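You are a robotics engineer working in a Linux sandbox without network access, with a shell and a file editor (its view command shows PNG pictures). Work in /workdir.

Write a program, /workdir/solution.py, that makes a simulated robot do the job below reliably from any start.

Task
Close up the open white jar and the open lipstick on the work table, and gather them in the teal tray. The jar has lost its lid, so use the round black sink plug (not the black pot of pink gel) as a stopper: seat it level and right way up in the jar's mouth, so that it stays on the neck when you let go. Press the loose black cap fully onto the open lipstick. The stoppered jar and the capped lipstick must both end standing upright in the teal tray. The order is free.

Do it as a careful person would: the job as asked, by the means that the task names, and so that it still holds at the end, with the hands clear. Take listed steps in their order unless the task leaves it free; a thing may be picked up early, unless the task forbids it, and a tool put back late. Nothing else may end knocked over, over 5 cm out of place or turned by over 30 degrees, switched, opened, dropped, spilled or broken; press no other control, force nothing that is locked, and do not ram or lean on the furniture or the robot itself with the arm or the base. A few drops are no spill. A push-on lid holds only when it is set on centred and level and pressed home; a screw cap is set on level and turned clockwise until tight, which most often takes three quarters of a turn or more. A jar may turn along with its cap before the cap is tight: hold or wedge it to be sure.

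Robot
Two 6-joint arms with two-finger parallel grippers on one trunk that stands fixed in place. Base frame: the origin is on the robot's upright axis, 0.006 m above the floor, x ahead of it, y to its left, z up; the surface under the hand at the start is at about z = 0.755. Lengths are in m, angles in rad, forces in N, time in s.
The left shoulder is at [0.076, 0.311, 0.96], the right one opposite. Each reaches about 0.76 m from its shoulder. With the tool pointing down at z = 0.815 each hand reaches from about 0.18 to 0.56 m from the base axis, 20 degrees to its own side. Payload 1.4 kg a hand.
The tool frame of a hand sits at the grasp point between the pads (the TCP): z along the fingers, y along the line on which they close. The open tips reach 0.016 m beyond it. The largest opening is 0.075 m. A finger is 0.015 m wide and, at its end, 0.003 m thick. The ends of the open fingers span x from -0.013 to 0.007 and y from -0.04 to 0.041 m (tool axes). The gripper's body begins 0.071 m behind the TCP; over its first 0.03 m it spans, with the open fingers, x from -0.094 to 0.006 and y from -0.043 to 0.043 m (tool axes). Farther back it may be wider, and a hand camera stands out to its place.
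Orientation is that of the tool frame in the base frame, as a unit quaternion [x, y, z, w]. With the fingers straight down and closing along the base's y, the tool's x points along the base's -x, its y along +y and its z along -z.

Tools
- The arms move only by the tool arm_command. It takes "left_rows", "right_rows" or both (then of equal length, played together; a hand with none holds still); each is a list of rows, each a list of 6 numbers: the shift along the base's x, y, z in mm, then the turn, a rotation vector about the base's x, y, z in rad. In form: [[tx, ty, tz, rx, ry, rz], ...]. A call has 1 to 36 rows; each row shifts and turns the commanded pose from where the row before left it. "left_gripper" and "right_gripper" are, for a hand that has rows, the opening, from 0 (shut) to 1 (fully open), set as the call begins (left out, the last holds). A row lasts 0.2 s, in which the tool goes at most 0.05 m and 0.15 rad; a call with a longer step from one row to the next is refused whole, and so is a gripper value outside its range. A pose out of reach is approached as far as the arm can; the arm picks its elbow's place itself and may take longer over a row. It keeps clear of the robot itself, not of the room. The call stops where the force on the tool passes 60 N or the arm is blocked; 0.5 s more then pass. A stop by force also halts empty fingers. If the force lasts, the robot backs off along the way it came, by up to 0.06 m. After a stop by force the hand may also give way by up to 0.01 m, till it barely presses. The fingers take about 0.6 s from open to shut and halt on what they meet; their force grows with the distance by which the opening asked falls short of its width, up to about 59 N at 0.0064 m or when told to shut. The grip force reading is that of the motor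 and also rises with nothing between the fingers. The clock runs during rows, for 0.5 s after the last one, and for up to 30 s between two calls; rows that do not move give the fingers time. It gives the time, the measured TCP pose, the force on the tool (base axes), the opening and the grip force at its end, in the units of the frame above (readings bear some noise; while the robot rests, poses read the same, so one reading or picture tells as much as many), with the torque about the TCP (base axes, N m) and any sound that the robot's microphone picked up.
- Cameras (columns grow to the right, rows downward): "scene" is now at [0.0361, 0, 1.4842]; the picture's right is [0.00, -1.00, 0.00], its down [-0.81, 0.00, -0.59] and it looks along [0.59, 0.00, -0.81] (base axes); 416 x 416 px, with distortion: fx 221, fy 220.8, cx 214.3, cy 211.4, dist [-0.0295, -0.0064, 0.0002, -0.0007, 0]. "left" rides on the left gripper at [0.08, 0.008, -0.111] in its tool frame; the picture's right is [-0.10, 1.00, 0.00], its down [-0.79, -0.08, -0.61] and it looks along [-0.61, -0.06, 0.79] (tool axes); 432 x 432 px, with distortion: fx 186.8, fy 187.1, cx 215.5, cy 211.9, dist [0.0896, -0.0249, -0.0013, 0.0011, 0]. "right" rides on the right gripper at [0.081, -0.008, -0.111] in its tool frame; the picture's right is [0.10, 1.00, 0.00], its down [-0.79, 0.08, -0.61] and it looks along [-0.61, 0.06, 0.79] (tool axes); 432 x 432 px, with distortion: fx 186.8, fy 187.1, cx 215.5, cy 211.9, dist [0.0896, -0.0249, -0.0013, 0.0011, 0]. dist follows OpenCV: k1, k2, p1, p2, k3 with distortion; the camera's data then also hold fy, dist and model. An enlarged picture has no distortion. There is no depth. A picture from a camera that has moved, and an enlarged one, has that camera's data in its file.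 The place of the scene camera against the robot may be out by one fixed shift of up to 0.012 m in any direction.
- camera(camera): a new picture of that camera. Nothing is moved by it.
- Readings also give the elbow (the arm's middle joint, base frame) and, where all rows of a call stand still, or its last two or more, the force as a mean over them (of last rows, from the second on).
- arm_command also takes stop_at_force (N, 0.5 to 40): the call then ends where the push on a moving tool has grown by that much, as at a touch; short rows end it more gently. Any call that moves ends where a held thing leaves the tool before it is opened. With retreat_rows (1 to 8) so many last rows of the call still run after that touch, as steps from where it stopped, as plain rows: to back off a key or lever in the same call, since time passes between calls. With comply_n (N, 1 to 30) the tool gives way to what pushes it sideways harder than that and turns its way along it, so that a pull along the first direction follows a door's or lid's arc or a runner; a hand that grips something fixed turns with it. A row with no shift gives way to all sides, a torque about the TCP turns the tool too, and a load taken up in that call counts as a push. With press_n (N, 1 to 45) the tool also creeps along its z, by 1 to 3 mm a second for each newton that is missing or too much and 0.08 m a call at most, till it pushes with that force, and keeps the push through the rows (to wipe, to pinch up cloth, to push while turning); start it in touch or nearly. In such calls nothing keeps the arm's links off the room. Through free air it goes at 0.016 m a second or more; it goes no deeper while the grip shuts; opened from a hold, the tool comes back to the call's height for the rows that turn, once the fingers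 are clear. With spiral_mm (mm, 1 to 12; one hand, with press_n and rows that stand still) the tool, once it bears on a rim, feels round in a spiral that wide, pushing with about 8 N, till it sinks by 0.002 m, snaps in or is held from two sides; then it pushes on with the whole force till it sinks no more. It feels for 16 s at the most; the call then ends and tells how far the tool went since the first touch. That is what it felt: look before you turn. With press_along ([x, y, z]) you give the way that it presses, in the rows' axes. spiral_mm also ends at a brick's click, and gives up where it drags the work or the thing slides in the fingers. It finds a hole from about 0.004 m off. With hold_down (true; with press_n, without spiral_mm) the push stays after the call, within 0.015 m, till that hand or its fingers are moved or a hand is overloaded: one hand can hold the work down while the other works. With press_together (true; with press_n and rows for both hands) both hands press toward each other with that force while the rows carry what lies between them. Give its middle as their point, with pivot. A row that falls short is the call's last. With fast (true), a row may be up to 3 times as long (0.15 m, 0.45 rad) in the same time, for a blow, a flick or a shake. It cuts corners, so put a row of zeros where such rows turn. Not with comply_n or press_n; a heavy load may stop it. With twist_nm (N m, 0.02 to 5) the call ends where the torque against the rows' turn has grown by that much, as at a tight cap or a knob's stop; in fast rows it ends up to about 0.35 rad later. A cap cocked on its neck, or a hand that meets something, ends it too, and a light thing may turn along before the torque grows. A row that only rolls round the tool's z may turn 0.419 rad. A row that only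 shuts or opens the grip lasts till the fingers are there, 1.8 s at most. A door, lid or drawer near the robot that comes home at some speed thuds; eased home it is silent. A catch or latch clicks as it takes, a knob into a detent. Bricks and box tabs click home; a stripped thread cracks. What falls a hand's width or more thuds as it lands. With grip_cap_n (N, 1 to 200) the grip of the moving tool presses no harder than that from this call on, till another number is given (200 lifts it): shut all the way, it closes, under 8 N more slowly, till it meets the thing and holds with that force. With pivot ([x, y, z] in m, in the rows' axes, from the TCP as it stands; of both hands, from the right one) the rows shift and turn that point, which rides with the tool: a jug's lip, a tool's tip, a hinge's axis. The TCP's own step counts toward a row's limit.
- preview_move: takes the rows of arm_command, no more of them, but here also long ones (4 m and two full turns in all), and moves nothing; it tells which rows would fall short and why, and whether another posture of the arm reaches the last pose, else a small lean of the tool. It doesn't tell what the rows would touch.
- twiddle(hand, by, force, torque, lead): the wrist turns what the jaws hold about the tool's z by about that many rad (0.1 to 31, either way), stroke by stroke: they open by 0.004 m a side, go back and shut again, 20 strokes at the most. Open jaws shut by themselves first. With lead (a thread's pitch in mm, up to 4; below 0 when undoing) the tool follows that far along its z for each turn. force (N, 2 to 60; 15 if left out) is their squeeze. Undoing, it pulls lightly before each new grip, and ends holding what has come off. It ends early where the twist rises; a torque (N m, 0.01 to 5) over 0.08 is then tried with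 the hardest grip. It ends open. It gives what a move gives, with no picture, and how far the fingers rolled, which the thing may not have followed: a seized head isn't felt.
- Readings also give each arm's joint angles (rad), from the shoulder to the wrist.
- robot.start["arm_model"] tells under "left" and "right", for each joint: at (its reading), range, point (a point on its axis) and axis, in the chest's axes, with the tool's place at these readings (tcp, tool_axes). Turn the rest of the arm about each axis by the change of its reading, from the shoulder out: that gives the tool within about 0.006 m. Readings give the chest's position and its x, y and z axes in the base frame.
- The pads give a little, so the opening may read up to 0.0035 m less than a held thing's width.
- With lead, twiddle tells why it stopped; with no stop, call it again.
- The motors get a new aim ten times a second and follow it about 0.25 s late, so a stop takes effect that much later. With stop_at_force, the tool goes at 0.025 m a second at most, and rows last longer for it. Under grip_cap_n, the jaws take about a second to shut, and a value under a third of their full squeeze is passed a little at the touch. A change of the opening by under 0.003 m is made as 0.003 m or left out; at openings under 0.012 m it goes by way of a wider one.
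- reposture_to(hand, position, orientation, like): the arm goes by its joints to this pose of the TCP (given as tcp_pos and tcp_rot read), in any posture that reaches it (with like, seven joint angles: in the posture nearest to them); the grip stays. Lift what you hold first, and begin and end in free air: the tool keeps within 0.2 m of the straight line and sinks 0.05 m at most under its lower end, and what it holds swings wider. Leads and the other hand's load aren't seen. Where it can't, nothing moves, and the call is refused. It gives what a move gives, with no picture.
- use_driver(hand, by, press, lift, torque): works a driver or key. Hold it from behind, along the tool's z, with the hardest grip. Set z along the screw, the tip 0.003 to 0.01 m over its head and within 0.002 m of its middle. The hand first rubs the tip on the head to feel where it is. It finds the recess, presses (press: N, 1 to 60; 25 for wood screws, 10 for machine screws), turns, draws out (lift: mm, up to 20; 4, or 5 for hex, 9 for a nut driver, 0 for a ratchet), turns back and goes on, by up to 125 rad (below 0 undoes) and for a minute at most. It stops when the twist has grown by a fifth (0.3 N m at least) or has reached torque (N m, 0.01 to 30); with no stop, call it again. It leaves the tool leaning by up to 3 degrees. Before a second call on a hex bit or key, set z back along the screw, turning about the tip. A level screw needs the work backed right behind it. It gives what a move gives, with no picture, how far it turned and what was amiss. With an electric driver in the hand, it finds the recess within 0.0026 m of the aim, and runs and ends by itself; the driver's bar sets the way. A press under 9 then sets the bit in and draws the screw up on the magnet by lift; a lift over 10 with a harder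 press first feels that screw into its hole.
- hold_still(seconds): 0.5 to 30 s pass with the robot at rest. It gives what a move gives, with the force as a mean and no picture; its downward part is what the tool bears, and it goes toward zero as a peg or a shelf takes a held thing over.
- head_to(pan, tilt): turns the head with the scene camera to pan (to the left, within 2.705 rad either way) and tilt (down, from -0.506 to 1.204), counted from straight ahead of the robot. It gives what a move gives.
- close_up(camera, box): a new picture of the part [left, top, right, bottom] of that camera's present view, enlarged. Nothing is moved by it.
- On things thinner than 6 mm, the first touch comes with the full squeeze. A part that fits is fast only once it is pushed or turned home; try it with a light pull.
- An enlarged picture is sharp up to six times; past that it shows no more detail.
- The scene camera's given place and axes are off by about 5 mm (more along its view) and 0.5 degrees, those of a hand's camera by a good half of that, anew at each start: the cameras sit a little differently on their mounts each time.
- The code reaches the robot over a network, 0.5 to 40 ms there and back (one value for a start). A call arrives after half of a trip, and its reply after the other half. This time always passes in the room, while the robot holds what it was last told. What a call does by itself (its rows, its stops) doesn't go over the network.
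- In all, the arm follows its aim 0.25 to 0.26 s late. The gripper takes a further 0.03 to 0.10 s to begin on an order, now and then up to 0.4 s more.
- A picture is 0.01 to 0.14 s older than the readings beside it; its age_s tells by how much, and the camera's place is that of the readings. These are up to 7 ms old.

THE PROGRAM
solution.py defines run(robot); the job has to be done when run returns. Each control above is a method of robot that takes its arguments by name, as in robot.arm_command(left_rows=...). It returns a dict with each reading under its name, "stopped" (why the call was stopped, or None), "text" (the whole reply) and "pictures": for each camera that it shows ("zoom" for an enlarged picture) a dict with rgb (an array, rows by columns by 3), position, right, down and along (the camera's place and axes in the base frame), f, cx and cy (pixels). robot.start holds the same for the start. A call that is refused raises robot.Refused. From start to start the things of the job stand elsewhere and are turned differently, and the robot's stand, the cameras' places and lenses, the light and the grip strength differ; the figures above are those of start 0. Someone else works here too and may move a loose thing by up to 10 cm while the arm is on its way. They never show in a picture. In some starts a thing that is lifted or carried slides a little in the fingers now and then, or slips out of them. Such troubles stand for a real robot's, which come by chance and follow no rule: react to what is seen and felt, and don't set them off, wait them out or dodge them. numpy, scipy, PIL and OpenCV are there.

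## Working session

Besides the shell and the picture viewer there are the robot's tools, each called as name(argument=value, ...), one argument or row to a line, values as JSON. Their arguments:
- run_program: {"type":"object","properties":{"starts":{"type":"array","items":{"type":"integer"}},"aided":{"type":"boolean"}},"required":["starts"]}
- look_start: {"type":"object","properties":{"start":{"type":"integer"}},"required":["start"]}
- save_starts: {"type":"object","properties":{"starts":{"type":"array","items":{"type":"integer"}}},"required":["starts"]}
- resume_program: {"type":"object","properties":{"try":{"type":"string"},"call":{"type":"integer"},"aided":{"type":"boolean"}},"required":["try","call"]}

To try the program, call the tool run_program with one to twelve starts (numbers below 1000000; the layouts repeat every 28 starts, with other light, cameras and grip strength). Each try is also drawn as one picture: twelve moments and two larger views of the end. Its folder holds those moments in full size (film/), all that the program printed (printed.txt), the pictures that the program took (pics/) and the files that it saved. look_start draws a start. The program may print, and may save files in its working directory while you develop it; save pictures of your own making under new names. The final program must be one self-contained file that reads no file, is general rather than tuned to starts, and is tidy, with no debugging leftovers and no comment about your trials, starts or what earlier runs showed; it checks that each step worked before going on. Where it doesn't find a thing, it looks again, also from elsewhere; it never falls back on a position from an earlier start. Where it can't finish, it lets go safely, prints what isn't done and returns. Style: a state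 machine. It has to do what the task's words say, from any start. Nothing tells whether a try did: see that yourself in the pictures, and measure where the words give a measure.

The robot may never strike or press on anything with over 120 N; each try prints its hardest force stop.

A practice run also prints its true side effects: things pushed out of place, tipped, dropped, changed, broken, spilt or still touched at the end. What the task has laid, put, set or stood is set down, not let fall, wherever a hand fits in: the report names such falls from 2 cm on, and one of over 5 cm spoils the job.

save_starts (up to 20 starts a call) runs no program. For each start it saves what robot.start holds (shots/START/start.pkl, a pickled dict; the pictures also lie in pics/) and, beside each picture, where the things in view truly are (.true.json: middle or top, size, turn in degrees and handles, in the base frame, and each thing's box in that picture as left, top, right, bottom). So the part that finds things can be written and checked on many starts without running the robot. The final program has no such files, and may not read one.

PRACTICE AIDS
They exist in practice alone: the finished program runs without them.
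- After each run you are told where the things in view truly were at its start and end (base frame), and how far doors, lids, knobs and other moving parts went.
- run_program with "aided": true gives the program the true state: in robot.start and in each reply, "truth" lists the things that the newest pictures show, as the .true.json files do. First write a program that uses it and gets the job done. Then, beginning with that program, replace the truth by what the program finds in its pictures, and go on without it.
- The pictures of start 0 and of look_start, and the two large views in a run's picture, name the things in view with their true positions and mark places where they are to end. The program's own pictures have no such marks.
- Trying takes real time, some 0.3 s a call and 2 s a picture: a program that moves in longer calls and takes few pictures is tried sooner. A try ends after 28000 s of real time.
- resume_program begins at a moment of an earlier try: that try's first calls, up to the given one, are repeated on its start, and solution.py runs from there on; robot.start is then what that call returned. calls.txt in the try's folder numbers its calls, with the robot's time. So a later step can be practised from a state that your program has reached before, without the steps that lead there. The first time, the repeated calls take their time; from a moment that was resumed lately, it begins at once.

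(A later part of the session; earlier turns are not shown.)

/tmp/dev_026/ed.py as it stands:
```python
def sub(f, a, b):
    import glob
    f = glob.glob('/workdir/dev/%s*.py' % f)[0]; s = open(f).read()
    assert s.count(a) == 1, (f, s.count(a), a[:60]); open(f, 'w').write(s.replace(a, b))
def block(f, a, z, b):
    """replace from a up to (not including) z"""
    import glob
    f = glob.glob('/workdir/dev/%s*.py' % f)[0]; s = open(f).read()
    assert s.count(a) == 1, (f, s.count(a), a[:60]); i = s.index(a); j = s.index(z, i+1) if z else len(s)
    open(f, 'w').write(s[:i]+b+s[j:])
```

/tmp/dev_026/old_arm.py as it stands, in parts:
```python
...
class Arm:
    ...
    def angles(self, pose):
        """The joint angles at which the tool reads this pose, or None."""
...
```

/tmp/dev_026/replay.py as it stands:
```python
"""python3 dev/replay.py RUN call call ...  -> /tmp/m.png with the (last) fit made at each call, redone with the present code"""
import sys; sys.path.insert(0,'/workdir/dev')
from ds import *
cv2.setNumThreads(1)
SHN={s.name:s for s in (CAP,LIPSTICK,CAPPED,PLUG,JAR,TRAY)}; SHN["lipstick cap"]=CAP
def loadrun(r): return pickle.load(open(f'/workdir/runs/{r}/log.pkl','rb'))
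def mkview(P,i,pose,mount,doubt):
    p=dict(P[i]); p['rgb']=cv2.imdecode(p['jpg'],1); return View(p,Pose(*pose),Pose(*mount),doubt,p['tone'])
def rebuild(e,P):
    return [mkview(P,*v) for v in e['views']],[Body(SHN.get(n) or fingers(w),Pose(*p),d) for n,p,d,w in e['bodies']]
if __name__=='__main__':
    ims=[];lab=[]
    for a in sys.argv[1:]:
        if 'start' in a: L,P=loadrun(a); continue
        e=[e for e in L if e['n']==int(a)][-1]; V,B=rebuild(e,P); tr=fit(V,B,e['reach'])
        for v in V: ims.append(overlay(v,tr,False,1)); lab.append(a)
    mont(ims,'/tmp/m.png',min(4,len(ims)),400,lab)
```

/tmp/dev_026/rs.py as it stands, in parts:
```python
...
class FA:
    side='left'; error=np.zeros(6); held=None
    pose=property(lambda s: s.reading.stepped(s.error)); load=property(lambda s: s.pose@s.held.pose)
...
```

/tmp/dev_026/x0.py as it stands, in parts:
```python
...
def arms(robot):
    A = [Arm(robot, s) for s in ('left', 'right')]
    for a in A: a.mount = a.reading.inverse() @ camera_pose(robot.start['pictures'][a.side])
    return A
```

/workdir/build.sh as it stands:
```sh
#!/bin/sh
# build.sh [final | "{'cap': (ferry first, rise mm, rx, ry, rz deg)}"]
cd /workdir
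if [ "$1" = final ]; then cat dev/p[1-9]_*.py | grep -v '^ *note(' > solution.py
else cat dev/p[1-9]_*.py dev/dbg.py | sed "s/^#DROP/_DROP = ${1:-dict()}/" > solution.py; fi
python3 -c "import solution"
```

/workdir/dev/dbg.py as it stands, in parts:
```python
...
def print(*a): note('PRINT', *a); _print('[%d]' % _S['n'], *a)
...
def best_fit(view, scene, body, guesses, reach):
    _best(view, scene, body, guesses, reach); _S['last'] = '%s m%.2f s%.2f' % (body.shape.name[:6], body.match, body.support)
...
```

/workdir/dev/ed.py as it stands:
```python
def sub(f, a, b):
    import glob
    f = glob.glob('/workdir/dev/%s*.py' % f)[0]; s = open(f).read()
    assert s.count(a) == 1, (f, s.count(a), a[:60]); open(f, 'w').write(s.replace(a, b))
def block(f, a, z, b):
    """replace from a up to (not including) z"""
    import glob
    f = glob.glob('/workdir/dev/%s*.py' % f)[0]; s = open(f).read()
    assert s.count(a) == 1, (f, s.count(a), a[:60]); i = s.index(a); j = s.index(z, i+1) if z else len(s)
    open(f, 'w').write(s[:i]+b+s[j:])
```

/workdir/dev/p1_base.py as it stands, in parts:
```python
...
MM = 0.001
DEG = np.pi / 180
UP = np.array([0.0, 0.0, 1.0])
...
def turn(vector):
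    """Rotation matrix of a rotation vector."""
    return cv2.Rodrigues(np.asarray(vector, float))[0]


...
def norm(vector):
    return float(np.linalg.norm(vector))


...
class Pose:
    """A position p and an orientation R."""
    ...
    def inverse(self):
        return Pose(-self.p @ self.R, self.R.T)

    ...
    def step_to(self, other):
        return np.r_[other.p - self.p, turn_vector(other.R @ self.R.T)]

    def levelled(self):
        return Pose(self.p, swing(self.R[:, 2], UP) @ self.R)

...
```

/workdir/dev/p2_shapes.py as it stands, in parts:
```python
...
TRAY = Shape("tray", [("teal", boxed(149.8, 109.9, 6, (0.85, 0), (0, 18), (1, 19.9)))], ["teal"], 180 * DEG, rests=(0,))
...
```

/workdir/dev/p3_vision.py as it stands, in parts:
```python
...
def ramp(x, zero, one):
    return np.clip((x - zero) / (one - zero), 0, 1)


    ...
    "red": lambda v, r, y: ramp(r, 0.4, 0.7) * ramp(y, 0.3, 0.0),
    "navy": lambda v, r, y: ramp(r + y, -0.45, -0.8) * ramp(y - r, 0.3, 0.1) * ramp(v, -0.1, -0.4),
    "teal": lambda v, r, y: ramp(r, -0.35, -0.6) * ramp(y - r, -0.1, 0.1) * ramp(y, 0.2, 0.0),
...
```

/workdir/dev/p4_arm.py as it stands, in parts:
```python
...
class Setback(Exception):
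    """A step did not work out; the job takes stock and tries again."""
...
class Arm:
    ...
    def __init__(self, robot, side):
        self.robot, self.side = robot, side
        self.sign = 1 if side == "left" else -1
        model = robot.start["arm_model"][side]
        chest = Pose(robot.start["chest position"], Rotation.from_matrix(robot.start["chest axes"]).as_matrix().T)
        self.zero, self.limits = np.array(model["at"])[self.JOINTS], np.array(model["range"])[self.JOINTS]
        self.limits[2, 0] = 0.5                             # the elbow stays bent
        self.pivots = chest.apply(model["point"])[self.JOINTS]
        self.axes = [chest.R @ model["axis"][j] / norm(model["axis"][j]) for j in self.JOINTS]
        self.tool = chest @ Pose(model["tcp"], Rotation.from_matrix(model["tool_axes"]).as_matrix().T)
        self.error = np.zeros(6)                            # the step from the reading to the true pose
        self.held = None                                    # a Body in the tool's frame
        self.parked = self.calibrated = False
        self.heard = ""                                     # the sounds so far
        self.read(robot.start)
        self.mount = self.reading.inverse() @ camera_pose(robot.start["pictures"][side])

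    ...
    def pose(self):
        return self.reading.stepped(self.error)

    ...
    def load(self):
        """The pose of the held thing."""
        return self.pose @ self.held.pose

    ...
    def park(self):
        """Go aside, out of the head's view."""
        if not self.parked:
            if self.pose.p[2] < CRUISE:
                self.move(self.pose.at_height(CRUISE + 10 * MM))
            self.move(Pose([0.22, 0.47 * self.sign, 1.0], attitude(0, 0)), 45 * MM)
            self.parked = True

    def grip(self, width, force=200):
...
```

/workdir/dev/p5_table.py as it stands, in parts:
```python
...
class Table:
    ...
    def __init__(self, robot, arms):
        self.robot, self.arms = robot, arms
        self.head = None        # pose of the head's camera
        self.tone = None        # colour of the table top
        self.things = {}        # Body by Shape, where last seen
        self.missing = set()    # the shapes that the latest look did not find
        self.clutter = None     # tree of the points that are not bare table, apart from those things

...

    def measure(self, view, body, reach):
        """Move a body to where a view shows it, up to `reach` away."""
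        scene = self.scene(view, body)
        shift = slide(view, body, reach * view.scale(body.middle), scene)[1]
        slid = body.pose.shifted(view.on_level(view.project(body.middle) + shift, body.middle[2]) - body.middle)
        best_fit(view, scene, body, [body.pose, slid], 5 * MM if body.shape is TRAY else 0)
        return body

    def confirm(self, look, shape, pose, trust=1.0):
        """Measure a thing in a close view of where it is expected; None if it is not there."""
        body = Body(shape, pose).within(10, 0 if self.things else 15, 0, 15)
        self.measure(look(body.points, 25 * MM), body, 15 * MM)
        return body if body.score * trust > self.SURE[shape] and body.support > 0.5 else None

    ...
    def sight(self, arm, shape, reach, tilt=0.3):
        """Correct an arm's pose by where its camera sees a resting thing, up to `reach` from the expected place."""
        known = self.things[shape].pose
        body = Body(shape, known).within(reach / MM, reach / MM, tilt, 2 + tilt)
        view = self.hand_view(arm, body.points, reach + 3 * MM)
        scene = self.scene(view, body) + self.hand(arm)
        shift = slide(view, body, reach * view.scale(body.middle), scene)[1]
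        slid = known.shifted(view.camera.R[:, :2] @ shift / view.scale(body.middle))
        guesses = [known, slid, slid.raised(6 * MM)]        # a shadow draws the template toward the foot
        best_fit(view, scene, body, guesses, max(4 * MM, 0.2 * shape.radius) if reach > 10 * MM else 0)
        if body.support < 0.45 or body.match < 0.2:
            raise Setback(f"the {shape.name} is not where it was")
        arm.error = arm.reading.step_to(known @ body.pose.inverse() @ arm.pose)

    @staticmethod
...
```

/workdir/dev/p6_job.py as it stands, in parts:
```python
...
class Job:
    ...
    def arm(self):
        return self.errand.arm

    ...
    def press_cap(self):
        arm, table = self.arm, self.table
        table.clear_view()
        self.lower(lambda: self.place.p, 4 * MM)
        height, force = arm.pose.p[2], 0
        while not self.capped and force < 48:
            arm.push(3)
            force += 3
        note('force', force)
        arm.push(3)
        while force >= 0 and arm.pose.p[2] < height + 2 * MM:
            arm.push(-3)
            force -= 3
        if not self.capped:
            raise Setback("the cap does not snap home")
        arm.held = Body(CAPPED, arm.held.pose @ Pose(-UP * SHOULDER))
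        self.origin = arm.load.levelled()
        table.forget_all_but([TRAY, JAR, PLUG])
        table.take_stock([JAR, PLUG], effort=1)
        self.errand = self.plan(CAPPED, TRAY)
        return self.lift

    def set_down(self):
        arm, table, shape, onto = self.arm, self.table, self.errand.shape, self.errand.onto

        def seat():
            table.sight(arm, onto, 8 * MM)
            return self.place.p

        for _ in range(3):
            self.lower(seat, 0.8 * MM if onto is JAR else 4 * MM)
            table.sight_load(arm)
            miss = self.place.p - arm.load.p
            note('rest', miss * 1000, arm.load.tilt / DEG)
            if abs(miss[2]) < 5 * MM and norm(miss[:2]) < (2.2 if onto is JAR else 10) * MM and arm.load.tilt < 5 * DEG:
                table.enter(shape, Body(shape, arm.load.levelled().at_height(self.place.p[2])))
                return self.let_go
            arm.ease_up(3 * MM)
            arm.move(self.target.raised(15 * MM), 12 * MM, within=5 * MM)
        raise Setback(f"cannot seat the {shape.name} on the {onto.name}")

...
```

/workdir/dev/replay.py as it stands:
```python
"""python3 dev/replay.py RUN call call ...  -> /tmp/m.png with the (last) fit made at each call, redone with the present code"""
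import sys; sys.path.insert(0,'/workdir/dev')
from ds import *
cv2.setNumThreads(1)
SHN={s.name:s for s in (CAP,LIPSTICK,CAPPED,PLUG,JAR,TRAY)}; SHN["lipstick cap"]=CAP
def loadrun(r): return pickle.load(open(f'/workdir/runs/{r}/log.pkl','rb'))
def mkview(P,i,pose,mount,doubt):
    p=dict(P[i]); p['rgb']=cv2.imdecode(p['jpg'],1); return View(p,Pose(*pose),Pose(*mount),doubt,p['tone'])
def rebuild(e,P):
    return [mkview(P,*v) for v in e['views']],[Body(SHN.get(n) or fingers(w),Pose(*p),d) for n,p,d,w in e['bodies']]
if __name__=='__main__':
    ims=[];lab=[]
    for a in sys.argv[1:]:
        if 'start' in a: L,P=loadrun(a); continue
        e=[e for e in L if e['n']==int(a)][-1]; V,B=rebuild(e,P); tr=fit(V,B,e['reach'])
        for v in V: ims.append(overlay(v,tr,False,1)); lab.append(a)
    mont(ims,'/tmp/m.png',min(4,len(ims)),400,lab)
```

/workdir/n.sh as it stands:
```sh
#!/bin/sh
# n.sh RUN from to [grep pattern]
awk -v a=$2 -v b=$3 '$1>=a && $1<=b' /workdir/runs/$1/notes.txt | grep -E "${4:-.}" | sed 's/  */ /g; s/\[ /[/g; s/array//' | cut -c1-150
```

```bash
cd /workdir && python3 dev/sum.py 027; python3 dev/land.py 027 | tail -1; ./n.sh 027_start19 160 250 'true|HEARD|PRINT|==|ERR|sight|confirm' | cut -c1-130
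```

```text
19 L(35,77) 40:cap d3/3° thr@97 hops0 F18 L(78,99) R(89,44) L(85,53) R(61,59) hops0 tilt11 | 212:conf capped 0.00/0.12; 206:sigh tray 0.56/0.44
25 L(18,94) thr@174 hops1 F18 L(92,97) R(77,31) R(59,39) R(61,45) hops0 tilt4 | 252:sigh jar 0.02/0.07; 364:sigh jar 0.38/0.87
steps/hops 19:12/0 d0 t1 | 25:32/1 d2 t1
160 sight left tray m0.91 s0.92 err [11.4 17.9 9.1 0.4 1. 0.8] d [-0. 0.1 0.1 -0. 0. -0.1]
162 == set_down over 112.50
163 true lip 339 102 788 y-124 t0 | cap 339 102 807 y54 t0
165 == let_go over 116.40
168 confirm capped m0.63 s0.90 (([351.7, 115.3, 763.5]), -35, 0)
169 confirm plug m0.93 s0.97 (([325.2, -168.4, 760. ]), 0, 0)
170 confirm jar m0.58 s0.99 (([492.8, -52.8, 760. ]), 0, 0)
171 confirm tray m0.95 s0.88 (([346.8, 73. , 760. ]), 86, 0)
171 == survey over 120.90
171 ERRAND jar to tray right [(30, 22, 89), (56, 22, 44)]
175 true jar 483 -12 791 y3 t0
176 true jar 483 -7 791 y3 t0
176 sight right jar m0.52 s0.98 err [10.5 -50. 4.3 -0.4 2.2 -1. ] d [-3. -53.3 -2.9 0.1 -0.5 0. ]
177 true jar 483 3 791 y3 t0
178 sight right jar m0.68 s0.96 err [11.5 -63.8 4. -0.9 2.2 -1. ] d [1. -13.7 -0.3 -0.5 -0. -0. ]
180 sight right jar m0.52 s0.93 err [11.5 -64.9 3.8 -1.1 2.3 -1. ] d [0. -1.1 -0.2 -0.2 0. -0. ]
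185 sight right jar m0.53 s0.93 err [11.2 -64.6 3.1 -1.1 2.3 -1. ] d [-0.3 0.3 -0.7 -0. 0. -0. ]
185 == approach over 136.70
186 true jar 482 5 791 y3 t0
187 == take over 141.20
191 true jar 481 4 791 y3 t0
194 true jar 482 5 795 y3 t0
195 true jar 482 5 810 y3 t0
196 == lift over 147.40
197 true jar 482 6 831 y3 t0
198 true lip 306 119 788 y-113 t0 | jar 340 102 837 y28 t0 | cap 306 119 807 y65 t0
200 sight right tray m0.59 s0.54 err [-3.2 -36.6 -6.9 -3.2 -6.4 -1.3] d [-14.4 28. -10. -2.1 -8.7 -0.3]
201 true lip 303 121 788 y-113 t0 | jar 342 76 843 y29 t8 | cap 303 121 807 y65 t0
201 == carry over 153.90
202 sight right tray m0.55 s0.48 err [-6.7 -29.1 -3.2 -3.2 -6.6 -1.1] d [-3.5 7.5 3.7 0.1 -0.1 0.2]
203 true jar 349 71 835 y29 t8
204 sight right tray m0.58 s0.49 err [-5.8 -18.9 -1.6 -3.2 -6.7 -1. ] d [0.9 10.2 1.5 -0.1 -0.1 0. ]
205 true jar 345 57 817 y29 t8
206 sight FAILED tray m0.56 s0.44
206 PRINT set_down: the tray is not where it was
206 == recover over 156.10
208 true jar 346 58 821 y29 t8
209 true jar 346 58 863 y29 t8
210 true jar 347 59 888 y29 t8
211 true jar 494 -32 899 y4 t8
212 confirm capped m0.00 s0.12 None
213 confirm plug m0.93 s0.98 (([325.2, -168.3, 760. ]), 0, 0)
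214 confirm tray m0.92 s0.87 (([346.4, 72.9, 760. ]), 85, 0)
218 confirm capped m0.56 s0.87 (([316.8, 134.2, 760. ]), 65, 0)
219 confirm capped m0.56 s0.87 (([316.8, 134.2, 760. ]), 65, 0)
220 confirm capped m0.56 s0.87 (([316.8, 134.2, 760. ]), 65, 0)
223 true jar 493 -39 850 y2 t10
224 true jar 495 -38 835 y2 t10
225 true jar 495 -38 821 y2 t10
226 true jar 492 -40 810 y2 t10
227 true jar 492 -40 808 y2 t10
228 true jar 492 -40 807 y2 t10
230 true jar 491 -41 804 y2 t10
231 true jar 492 -40 804 y2 t10
232 true jar 491 -41 800 y2 t10
233 true jar 490 -41 797 y2 t11
234 true jar 490 -41 796 y2 t11
235 true jar 489 -41 794 y2 t11
236 true jar 490 -41 794 y2 t11
238 == put_aside over 180.00
239 true jar 483 -46 791 y0 t0
241 == let_go over 184.20
244 confirm capped m0.56 s0.85 (([316.8, 134.3, 760. ]), 65, 0)
245 confirm plug m0.93 s0.98 (([325.2, -168.3, 760. ]), 0, 0)
246 confirm jar m0.60 s0.98 (([494.7, -33.5, 760. ]), 0, 0)
247 confirm tray m0.96 s0.94 (([346.5, 72.9, 760. ]), 85, 0)
247 == survey over 189.40
247 ERRAND jar to tray left [(-30, 29, 85), (-35, 29, 53)]
```

```bash
cd /workdir; cat > dev/errs.py <<'E'
import sys,glob,re,numpy as np,collections
np.set_printoptions(precision=0,suppress=True,linewidth=200)
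S=collections.defaultdict(list); moves=[]
for d in sum([sorted(glob.glob('/workdir/runs/%s_start*'%a)) for a in sys.argv[1:]],[]):
    st=None;k=0;E={}; pos={}; free=set(); tag=d.split('/')[-1].replace('_start','/'); first={}; 
    for l in open(d+'/notes.txt'):
        w=l.split()
        if w[1]=='true':
            for m in re.finditer(r'(jar|plug|lip|cap|tray) (-?\d+) (-?\d+) (\d+)',l): pos[m[1]]=np.array(m.groups()[1:3],float); first.setdefault(m[1],pos[m[1]])
        if w[1]=='ERRAND': st='carry' if w[2]=='capped' else 'appr'; k=0; cur=w[2]
        if w[1]=='==' and w[2]=='approach' and cur in first:
            dd=np.linalg.norm(pos[cur]-first[cur])
            if dd>3: moves.append('%s%.0f'%(cur,dd))
        if w[1]=='==' and w[2] in('take','carry'): st={'take':'carry','carry':'down'}[w[2]]; k=0
        if w[1]=='sight' and 'FAILED' not in l:
            e,dd=[np.array(x.split(),float) for x in re.findall(r'\[(.*?)\]',l)]
            key=(st,min(k,2),'new' if w[2] not in E else '',w[3] if st!='appr' else '')
            if w[2] not in E and E: S['other arm',].append((np.linalg.norm(e[:3]-list(E.values())[0][:3]),np.linalg.norm(e[3:]),tag))
            E[w[2]]=e; S[key].append((np.linalg.norm(dd[:3]),np.linalg.norm(dd[3:]),tag)); k+=1
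            S['abs',].append((np.linalg.norm(e[:3]),np.linalg.norm(e[3:]),tag))
for k,v in sorted(S.items()):
    a=np.array([x[:2] for x in v]); print(*k,len(v),'mm',np.percentile(a[:,0],50).round(),np.sort(a[:,0])[-4:],'deg',np.sort(a[:,1])[-3:],max(v)[2])
print(moves)
E
python3 dev/errs.py 020 021 026
```

```text
abs 1171 mm 15.0 [39. 39. 40. 40.] deg [9. 9. 9.] 021/13
appr 0   53 mm 5.0 [17. 17. 20. 23.] deg [4. 4. 5.] 021/13
appr 0 new  22 mm 15.0 [22. 25. 27. 37.] deg [7. 7. 8.] 026/25
appr 1   69 mm 2.0 [ 5.  5.  7. 10.] deg [2. 3. 3.] 021/19
appr 2   158 mm 1.0 [ 5.  7.  8. 11.] deg [2. 2. 3.] 026/25
carry 0  jar 22 mm 4.0 [ 7.  8.  9. 10.] deg [2. 2. 2.] 021/18
carry 0  open 24 mm 3.0 [6. 7. 8. 9.] deg [ 6.  9. 11.] 021/13
carry 0  tray 45 mm 5.0 [11. 13. 14. 14.] deg [4. 4. 5.] 026/25
down 0  jar 22 mm 1.0 [1. 1. 1. 3.] deg [0. 0. 0.] 026/21
down 0  open 2 mm 19.0 [18. 20.] deg [2. 7.] 021/13
down 0  tray 45 mm 1.0 [3. 3. 3. 3.] deg [1. 1. 1.] 026/6
down 0 new open 22 mm 19.0 [29. 30. 31. 32.] deg [6. 7. 9.] 026/23
down 1  jar 22 mm 0.0 [1. 1. 1. 2.] deg [0. 0. 0.] 021/11
down 1  tray 45 mm 1.0 [2. 2. 2. 2.] deg [1. 1. 1.] 020/12
down 2  jar 196 mm 0.0 [1. 1. 1. 1.] deg [0. 0. 0.] 021/15
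down 2  tray 424 mm 0.0 [3. 3. 3. 3.] deg [1. 1. 1.] 026/25
other arm 22 mm 22.0 [25. 25. 28. 30.] deg [6. 7. 9.] 021/18
['plug68', 'jar89', 'jar71', 'jar62', 'jar85', 'jar83', 'jar66', 'plug53']
```

```bash
cd /workdir && cat > dev/mins.py <<'E'
import sys,glob,re,numpy as np,collections
S=collections.defaultdict(list); D=[]
for d in sum([sorted(glob.glob('/workdir/runs/%s_start*'%a)) for a in sys.argv[1:]],[]):
    tag=d.split('/')[-1].replace('_start','/'); B={}; E={}; last=None
    for l in open(d+'/notes.txt'):
        w=l.split()
        if w[1] in('sight','load','pair','confirm') and 'FAILED' not in l and 'None' not in l:
            for m in re.finditer(r'(\w+) m([\d.]+) s([\d.]+)',l):
                k=(w[1],m[1]); B[k]=min(B.get(k,(9,)),(float(m[2])*float(m[3]),m[2],m[3],tag+':'+w[0]))
        if w[1]=='sight' and 'FAILED' not in l: last=np.array(re.findall(r'\[(.*?)\]',l)[0].split(),float)[:3]
        if w[1]=='==' and w[2]=='approach' and E: D.append(round(np.linalg.norm(last-E[0])))
        if w[1]=='==' and w[2]=='set_down': E[0]=last
    for k in B: S[k].append(B[k])
for k,v in sorted(S.items()): print(*k,'|',' '.join('%s/%s@%s'%x[1:] for x in sorted(v)[:3]))
print(sorted(D))
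E
python3 dev/mins.py 021 026
```

```text
confirm cap | 0.80/0.50@021/14:13 0.72/0.96@026/7:13 0.75/0.98@026/21:13
confirm capped | 0.46/0.85@026/23:292 0.52/0.81@021/17:256 0.59/0.77@021/14:264
confirm jar | 0.57/0.91@021/13:475 0.55/0.95@021/17:199 0.54/0.99@026/22:216
confirm l | 0.78/0.74@021/13:220 0.73/0.81@026/23:12 0.73/0.82@026/7:12
confirm plug | 0.72/0.86@021/15:257 0.69/0.91@021/10:323 0.72/0.90@026/22:273
confirm tray | 0.92/0.67@026/26:263 0.89/0.81@021/13:474 0.93/0.80@026/7:236
load cap | 0.49/0.65@026/7:39 0.34/1.00@026/22:31 0.46/0.99@021/9:33
load capped | 0.91/0.68@021/19:294 0.69/0.94@026/0:191 0.89/0.81@026/25:372
load jar | 0.29/0.57@026/26:231 0.29/0.88@021/13:441 0.33/0.79@021/19:448
load plug | 0.40/0.94@026/22:240 0.45/0.93@021/19:501 0.47/0.94@026/7:253
pair cap | 0.95/0.53@026/25:112 0.51/1.00@021/9:43 0.62/1.00@026/22:47
pair l | 0.70/0.73@026/20:89 0.59/0.88@021/13:307 0.79/0.66@026/25:94
sight cap | 0.59/0.57@026/7:26 0.71/0.72@026/25:37 0.66/0.81@026/22:24
sight jar | 0.29/0.60@026/26:224 0.33/0.79@026/21:219 0.32/0.87@026/25:495
sight l | 0.73/0.80@021/13:260 0.85/0.80@021/16:42 0.85/0.84@021/15:32
sight plug | 0.69/0.91@021/19:494 0.65/0.99@026/7:243 0.70/0.98@021/17:260
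sight tray | 0.42/0.95@021/13:442 0.51/0.93@021/18:191 0.74/0.66@026/25:440
[1, 1, 2, 2, 3, 3, 3, 3, 3, 3, 3, 4, 4, 4, 4, 4, 5, 5, 5, 5, 5, 5, 6, 6, 6, 7, 7, 7, 8, 8, 8, 9, 9, 9, 14, 14, 16, 16, 18, 23, 29]
```

```bash
cd /workdir && export OMP_NUM_THREADS=1; python3 dev/replay.py 021_start14 13 026_start26 224 231 026_start22 31 021_start13 442 026_start25 112 026_start21 219
```

```text
(no output)
```

View /tmp/m.png

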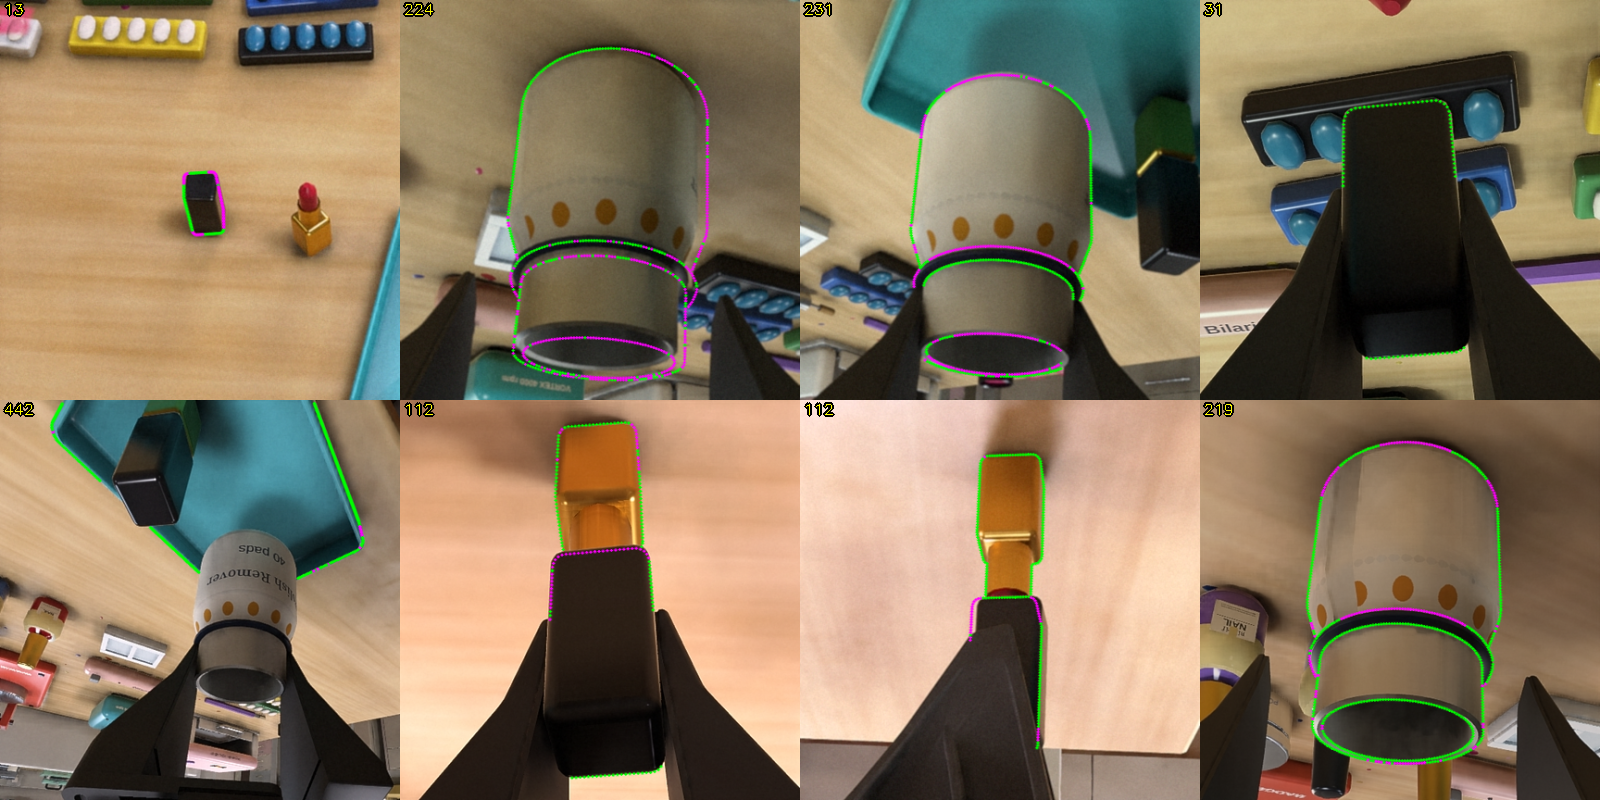

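```bash
cd /workdir && cat > /tmp/e.py <<'E'
import sys,re; sys.path.insert(0,'/workdir/dev')
from ed import *
sub('p3','''    "navy": lambda v, r, y: ramp(r + y, -0.45, -0.8) * ramp(y - r, 0.3, 0.1) * ramp(v, -0.1, -0.4),''',
'''    "navy": lambda v, r, y: (ramp(r + y - 0.45 * ramp(v, -0.8, -1.3), -0.45, -0.8)
                             * ramp(y - r, 0.3, 0.1) * ramp(v, -0.1, -0.4)),''')
sub('p5','''    def measure(self, view, body, reach):
        """Move a body to where a view shows it, up to `reach` away."""''','''    def measure(self, view, body, reach, turns=()):
        """Move a body to where a view shows it, up to `reach` away, also trying it turned by these angles."""''')
sub('p5','''        best_fit(view, scene, body, [body.pose, slid], 5 * MM if''','''        guesses = [body.pose, slid] + [Pose(slid.p, turn(UP * angle) @ slid.R) for angle in turns]
        best_fit(view, scene, body, guesses, 5 * MM if''')
sub('p5','''        self.measure(look(body.points, 25 * MM), body, 15 * MM)
''','''        turns = np.radians([-22, 22, 45] if shape.period == 90 * DEG and not pose.lying else [])
        self.measure(look(body.points, 25 * MM), body, 15 * MM, turns)
''')
sub('p5','body.support > 0.5 else None','body.support > 0.45 else None')
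sub('p5','''        if body.support < 0.45 or body.match < 0.2:
            raise Setback(f"the {shape.name} is not where it was")
        arm.error = arm.reading.step_to(known @ body.pose.inverse() @ arm.pose)
''','''        if body.support < (0.55 if shape is TRAY else 0.45) or body.match < 0.2:
            raise Setback(f"the {shape.name} is not where it was")
        error = arm.reading.step_to(known @ body.pose.inverse() @ arm.pose)
        if norm((error - arm.proven)[:3]) > max(self.leeway, reach):
            self.leeway += 8 * MM       # should this recur, it is the arm that is off
            raise Setback(f"the {shape.name} has been moved")
        arm.error = error

    def prove(self, arm):
        """Two things have agreed on this arm's error, which is mostly the head camera's and so common to both arms."""
        other = self.other(arm)
        if not arm.proven.any():
            other.proven = other.error = np.r_[arm.error[:3], other.error[3:]]
            self.leeway = 35 * MM
        arm.proven = arm.error
''')
sub('p5','''        self.clutter = None ''','''        self.leeway = 50 * MM   # how far an arm can be from where it is thought to be
        self.clutter = None ''')
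sub('p4','''        self.held = None                                    #''','''        self.proven = np.zeros(6)                           # that step at the end of the last errand
        self.held = None                                    #''')
sub('p4','''            self.parked = True
''','''            self.parked, self.error = True, self.proven
''')
sub('p6','''        self.origin = arm.load.levelled()
''','''        self.origin = arm.load.levelled()
        table.prove(arm)
''')
sub('p6','''                return self.let_go
            arm.ease_up''','''                table.prove(arm)
                return self.let_go
            arm.ease_up''')
sub('p5','''np.r_[arm.error[:3], other.error[3:]]''','''np.r_[arm.error[:3], 0, 0, 0]''')
E
python3 /tmp/e.py; export OMP_NUM_THREADS=1;  python3 dev/det.py a 021 > /tmp/a.txt 2>&1 & python3 dev/det.py b 026 | cut -d'|' -f5 | tr '\n' ' '; wait; cut -d'|' -f5 /tmp/a.txt | tr '\n' ' '; echo; sed -i "s/side='left'; error=np.zeros(6); held=None/side='left'; error=proven=np.zeros(6); held=None/" dev/rs.py; python3 dev/rs.py 026_start26 224 231 026_start21 219 026_start25 495 021_start13 441; ./build.sh "{'capped lipstick': (0, 15, 25, 0, 0)}"
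```

```text
Traceback (most recent call last):   File "/workdir/dev/det.py", line 15, in <module>     F=[(T.measure(v,b.within(10,0,0,10),.005),v) for v in V for b in sweep(v,shape,tilt,T.LEVEL)[:3]]                                                                                         ^^^^^^^ AttributeError: 'Table' object has no attribute 'LEVEL' 
224 sight [-0.54 -0.76 -0.78  0.06 -0.26 -0.  ] m0.56 s0.61
231 load [40.57 -0.91 65.36] pitch -35.4 roll 0.8 m0.57 s0.60
219 sight [ 0.02 -0.26 -0.33  0.09 -0.13  0.  ] m0.62 s0.84
495 sight [ 0.14  0.17  0.44 -0.06 -0.17  0.  ] m0.38 s0.72
441 load [32.46  0.71 68.5 ] pitch -29.2 roll -0.7 m0.48 s0.90Traceback (most recent call last):
  File "/workdir/dev/det.py", line 15, in <module>
    F=[(T.measure(v,b.within(10,0,0,10),.005),v) for v in V for b in sweep(v,shape,tilt,T.LEVEL)[:3]]
                                                                                        ^^^^^^^
AttributeError: 'Table' object has no attribute 'LEVEL'
```

```bash
cd /workdir && ls && ls dev && wc -l dev/p*.py && cat build.sh && cat dev/p1_*.py dev/p2_*.py
```

```text
build.sh
dev
n.sh
pics
runs
shots
solution.py
start0
v
alts.py
common.py
dbg.py
det.py
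dims.py
dims2.py
dims3.py
ds.py
e1.py
e2.py
e3.py
e4.py
e5.py
e6.py
e7.py
ed.py
errs.py
land.py
mins.py
mont.py
old_arm.py
p1_base.py
p2_shapes.py
p3_vision.py
p4_arm.py
p5_table.py
p6_job.py
plot.py
raw.py
replay.py
rs.py
sum.py
x0.py
x1.py
x2.py
x3.py
x4.py
x5.py
   98 dev/p1_base.py
   90 dev/p2_shapes.py
  327 dev/p3_vision.py
  181 dev/p4_arm.py
  296 dev/p5_table.py
  417 dev/p6_job.py
   22 dev/plot.py
 1431 total
#!/bin/sh
# build.sh [final | "{'cap': (ferry first, rise mm, rx, ry, rz deg)}"]
cd /workdir
if [ "$1" = final ]; then cat dev/p[1-9]_*.py | grep -v '^ *note(' > solution.py
else cat dev/p[1-9]_*.py dev/dbg.py | sed "s/^#DROP/_DROP = ${1:-dict()}/" > solution.py; fi
python3 -c "import solution"
"""Cap the lipstick, stopper the white jar with the sink plug, and stand both in the teal tray.

Things are found by sliding colour templates of their shapes over enlarged pictures, and are
measured by fitting the shapes' outlines to the edges there. The arms are soft and their readings
are off, so every fine move is made relative to what the hand's own camera sees. The job itself is
a state machine (class Job) that looks at the table again after every step.
"""
import contextlib
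import functools
import itertools

import cv2
import numpy as np
from scipy.spatial import cKDTree
from scipy.spatial.transform import Rotation

MM = 0.001
DEG = np.pi / 180
UP = np.array([0.0, 0.0, 1.0])
COMPASS = np.arange(0, 360, 15) * DEG
LEVEL = 0.76            # the table top by definition; the cameras' and arms' heights are fitted to it
CRUISE = LEVEL + 0.15   # an empty hand passes over everything at this height


# ------------------------------------------------------------------------------------ geometry

def turn(vector):
    """Rotation matrix of a rotation vector."""
    return cv2.Rodrigues(np.asarray(vector, float))[0]


def turn_vector(matrix):
    return Rotation.from_matrix(matrix).as_rotvec()


def norm(vector):
    return float(np.linalg.norm(vector))


def wrap(angle, period=2 * np.pi):
    return (angle + period / 2) % period - period / 2


def swing(source, target):
    """The shortest rotation that takes one unit vector to another."""
    axis = np.cross(source, target)
    return turn(axis / max(norm(axis), 1e-9) * np.arctan2(norm(axis), np.dot(source, target)))


class Pose:
    """A position p and an orientation R."""

    def __init__(self, p=(0, 0, 0), R=None):
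        self.p = np.array(p, float)
        self.R = np.eye(3) if R is None else R

    def __matmul__(self, other):
        return Pose(self.p + self.R @ other.p, self.R @ other.R)

    def apply(self, points):
        return np.asarray(points) @ self.R.T + self.p

    def inverse(self):
        return Pose(-self.p @ self.R, self.R.T)

    def shifted(self, shift):
        return Pose(self.p + shift, self.R)

    def raised(self, height):
        return self.shifted(UP * height)

    def at_height(self, z):
        return self.raised(z - self.p[2])

    def stepped(self, step):
        """This pose after a shift (step[:3]) and a turn about its own origin (step[3:])."""
        return Pose(self.p + step[:3], turn(step[3:]) @ self.R)

    def step_to(self, other):
        return np.r_[other.p - self.p, turn_vector(other.R @ self.R.T)]

    def levelled(self):
        return Pose(self.p, swing(self.R[:, 2], UP) @ self.R)

    @property
    def tilt(self):
        return float(np.arccos(np.clip(self.R[2, 2], -1, 1)))

    @property
    def lying(self):
        return abs(self.R[2, 2]) < 0.9

    @property
    def yaw(self):
        """The compass direction of the x axis, or of the z axis if that is lying."""
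        return float(np.arctan2(*self.R[1::-1, 2 if self.lying else 0]))


# -------------------------------------------------------------------------------------- shapes

def lathed(*profile, sides=48):
    """Points of a round solid, from (radius, height) pairs in mm."""
    a = np.linspace(0, 2 * np.pi, sides, endpoint=False)
    return np.vstack([np.c_[r * np.cos(a), r * np.sin(a), np.full_like(a, z)] for r, z in profile]) * MM


def boxed(length, width, corner, *profile):
    """Points of a box with round corners, from (inset, height) pairs in mm."""
    a = np.concatenate([np.linspace(0, np.pi / 2, 7) + k * np.pi / 2 for k in range(4)])
    centres = np.repeat([[1, 1], [-1, 1], [-1, -1], [1, -1]], 7, axis=0) * [length / 2 - corner, width / 2 - corner]
    return np.vstack([np.c_[centres + (corner - inset) * np.c_[np.cos(a), np.sin(a)], np.full_like(a, z)]
                      for inset, z in profile]) * MM


def rounded_block(width, low, high, radius):
    a = np.linspace(0, np.pi / 2, 5)
    insets, rises = radius * (1 - np.sin(a)), radius * (1 - np.cos(a))
    return boxed(width, width, radius, *zip(insets, low + rises), *zip(insets, high - rises))


def gloss(top):
    """The cap's end face, which turns into a mirror when seen at a low angle."""
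    return "gloss", boxed(19.6, 19.6, 2.7, (0.8, top - 0.8), (1.7, top - 0.2), (2.7, top))


class Shape:
    """Convex coloured parts stacked along z, with the origin in the middle of the foot."""

    def __init__(self, name, parts, marks, period=None, grip=(0, 0), rests=(0, 90)):
        self.name = name
        self.parts = parts          # (colour, points)
        self.marks = marks          # the colours by which it is found
        self.period = period        # the turn after which it looks the same; None if round
        self.rests = np.radians(rests)      # the tilts at which it can rest on the table
        self.grip_height, self.grip_width = np.multiply(grip, MM)
        self.points = np.vstack([points for _, points in parts])
        self.height = self.points[:, 2].max()
        self.radius = np.linalg.norm(self.points[:, :2], axis=1).max()
        self.middle = UP * self.height / 2
        self.boxes = np.array([[self.points.min(axis=0), self.points.max(axis=0)]])     # what a hand keeps clear of

    def resting(self, tilt, yaws=None):
        """Poses in which it rests on z = 0 at this tilt, with its middle above the origin."""
        if yaws is None:
            yaws = COMPASS if tilt else COMPASS[COMPASS < (self.period or DEG)]
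        for yaw in yaws:
            rotation = turn(UP * yaw) @ turn([0, tilt, 0])
            pose = Pose(-rotation @ self.middle, rotation)
            yield pose.raised(-pose.apply(self.points)[:, 2].min())


def fingers(width):
    """The two fingers at this opening, in the tool's frame."""
    tip = [[5.5, 0, 16], [6, 2.6, 16], [-5.5, 0, 16]]
    knuckle = [[-21, 0, -2], [4, 0, -2], [5.5, 7.7, -10.7]]
    root = [[-40.4, 0, -45], [2, 0, -45], [4.2, 23.3, -45]]
    parts = [("black", (np.array(points) * MM + [0, width / 2, 0]) * [1, side, 1])
             for side in (1, -1) for points in (tip + knuckle, knuckle + root)]
    return Shape("fingers", parts, ["black"])


SHOULDER, SLEEVE_TOP = 30 * MM, 46.2 * MM       # heights on the lipstick
TRAY_FLOOR, TRAY_INSIDE = 3.5 * MM, np.array([68, 48]) * MM

CAP = Shape("cap", [("black", rounded_block(19.6, 0, 44, 2.7)), gloss(44)], ["black"], 90 * DEG, grip=(28, 19.6))
LIPSTICK = Shape("open lipstick", [("gold", rounded_block(19, 0, 29.8, 2.75)),
                                   ("gold", lathed((7, 29.8), (7, 46.2), sides=12)),
                                   ("red", lathed((5.4, 46.2), (5.4, 59.8), (1.8, 66.3), sides=12))],
                 ["gold", "red"], 90 * DEG, grip=(24, 19))
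CAPPED = Shape("capped lipstick", [("gold", rounded_block(19, 0, 29.8, 2.75)),
                                   ("black", rounded_block(19.6, 30.3, 74.3, 2.7)), gloss(74.3)],
               ["gold", "black"], 90 * DEG, grip=(50, 19.6))
PLUG = Shape("plug", [("black", lathed((23.6, 0), (23.6, 4.2), (18.8, 7))),
                      ("chrome", lathed((4.8, 7), (4.8, 17))),
                      ("chrome", lathed((5, 17), (9.9, 19), (9.9, 22.2), (6.6, 26.3), (1, 27)))],
             ["black"], grip=(22, 20), rests=(0, 127))
JAR = Shape("jar", [("white", lathed((21.9, 0), (28.1, 5.7), (28.1, 42.6), (21.9, 60))),
                    ("navy", lathed((23.1, 57.6), (24.8, 58.3), (25.5, 60), (24.8, 61.7))),
                    ("white", lathed((22.55, 61), (22.55, 80.4))),
                    ("hollow", lathed((20, 80.4)))], ["navy", "hollow"], grip=(74, 45))
TRAY = Shape("tray", [("teal", boxed(149.8, 109.9, 6, (0.85, 0), (0, 18), (1, 19.9)))], ["teal"], 180 * DEG, rests=(0,))
TRAY.boxes = MM * np.array([[[68, -55, 0], [75, 55, 20]], [[-75, -55, 0], [-68, 55, 20]],
                            [[-75, 48, 0], [75, 55, 20]], [[-75, -55, 0], [75, -48, 20]]])

# The lids, what they go on, and the heights at which they can come to sit there.
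PERCHES = {CAP: (LIPSTICK, [SHOULDER, SLEEVE_TOP]), PLUG: (JAR, [JAR.height])}
```

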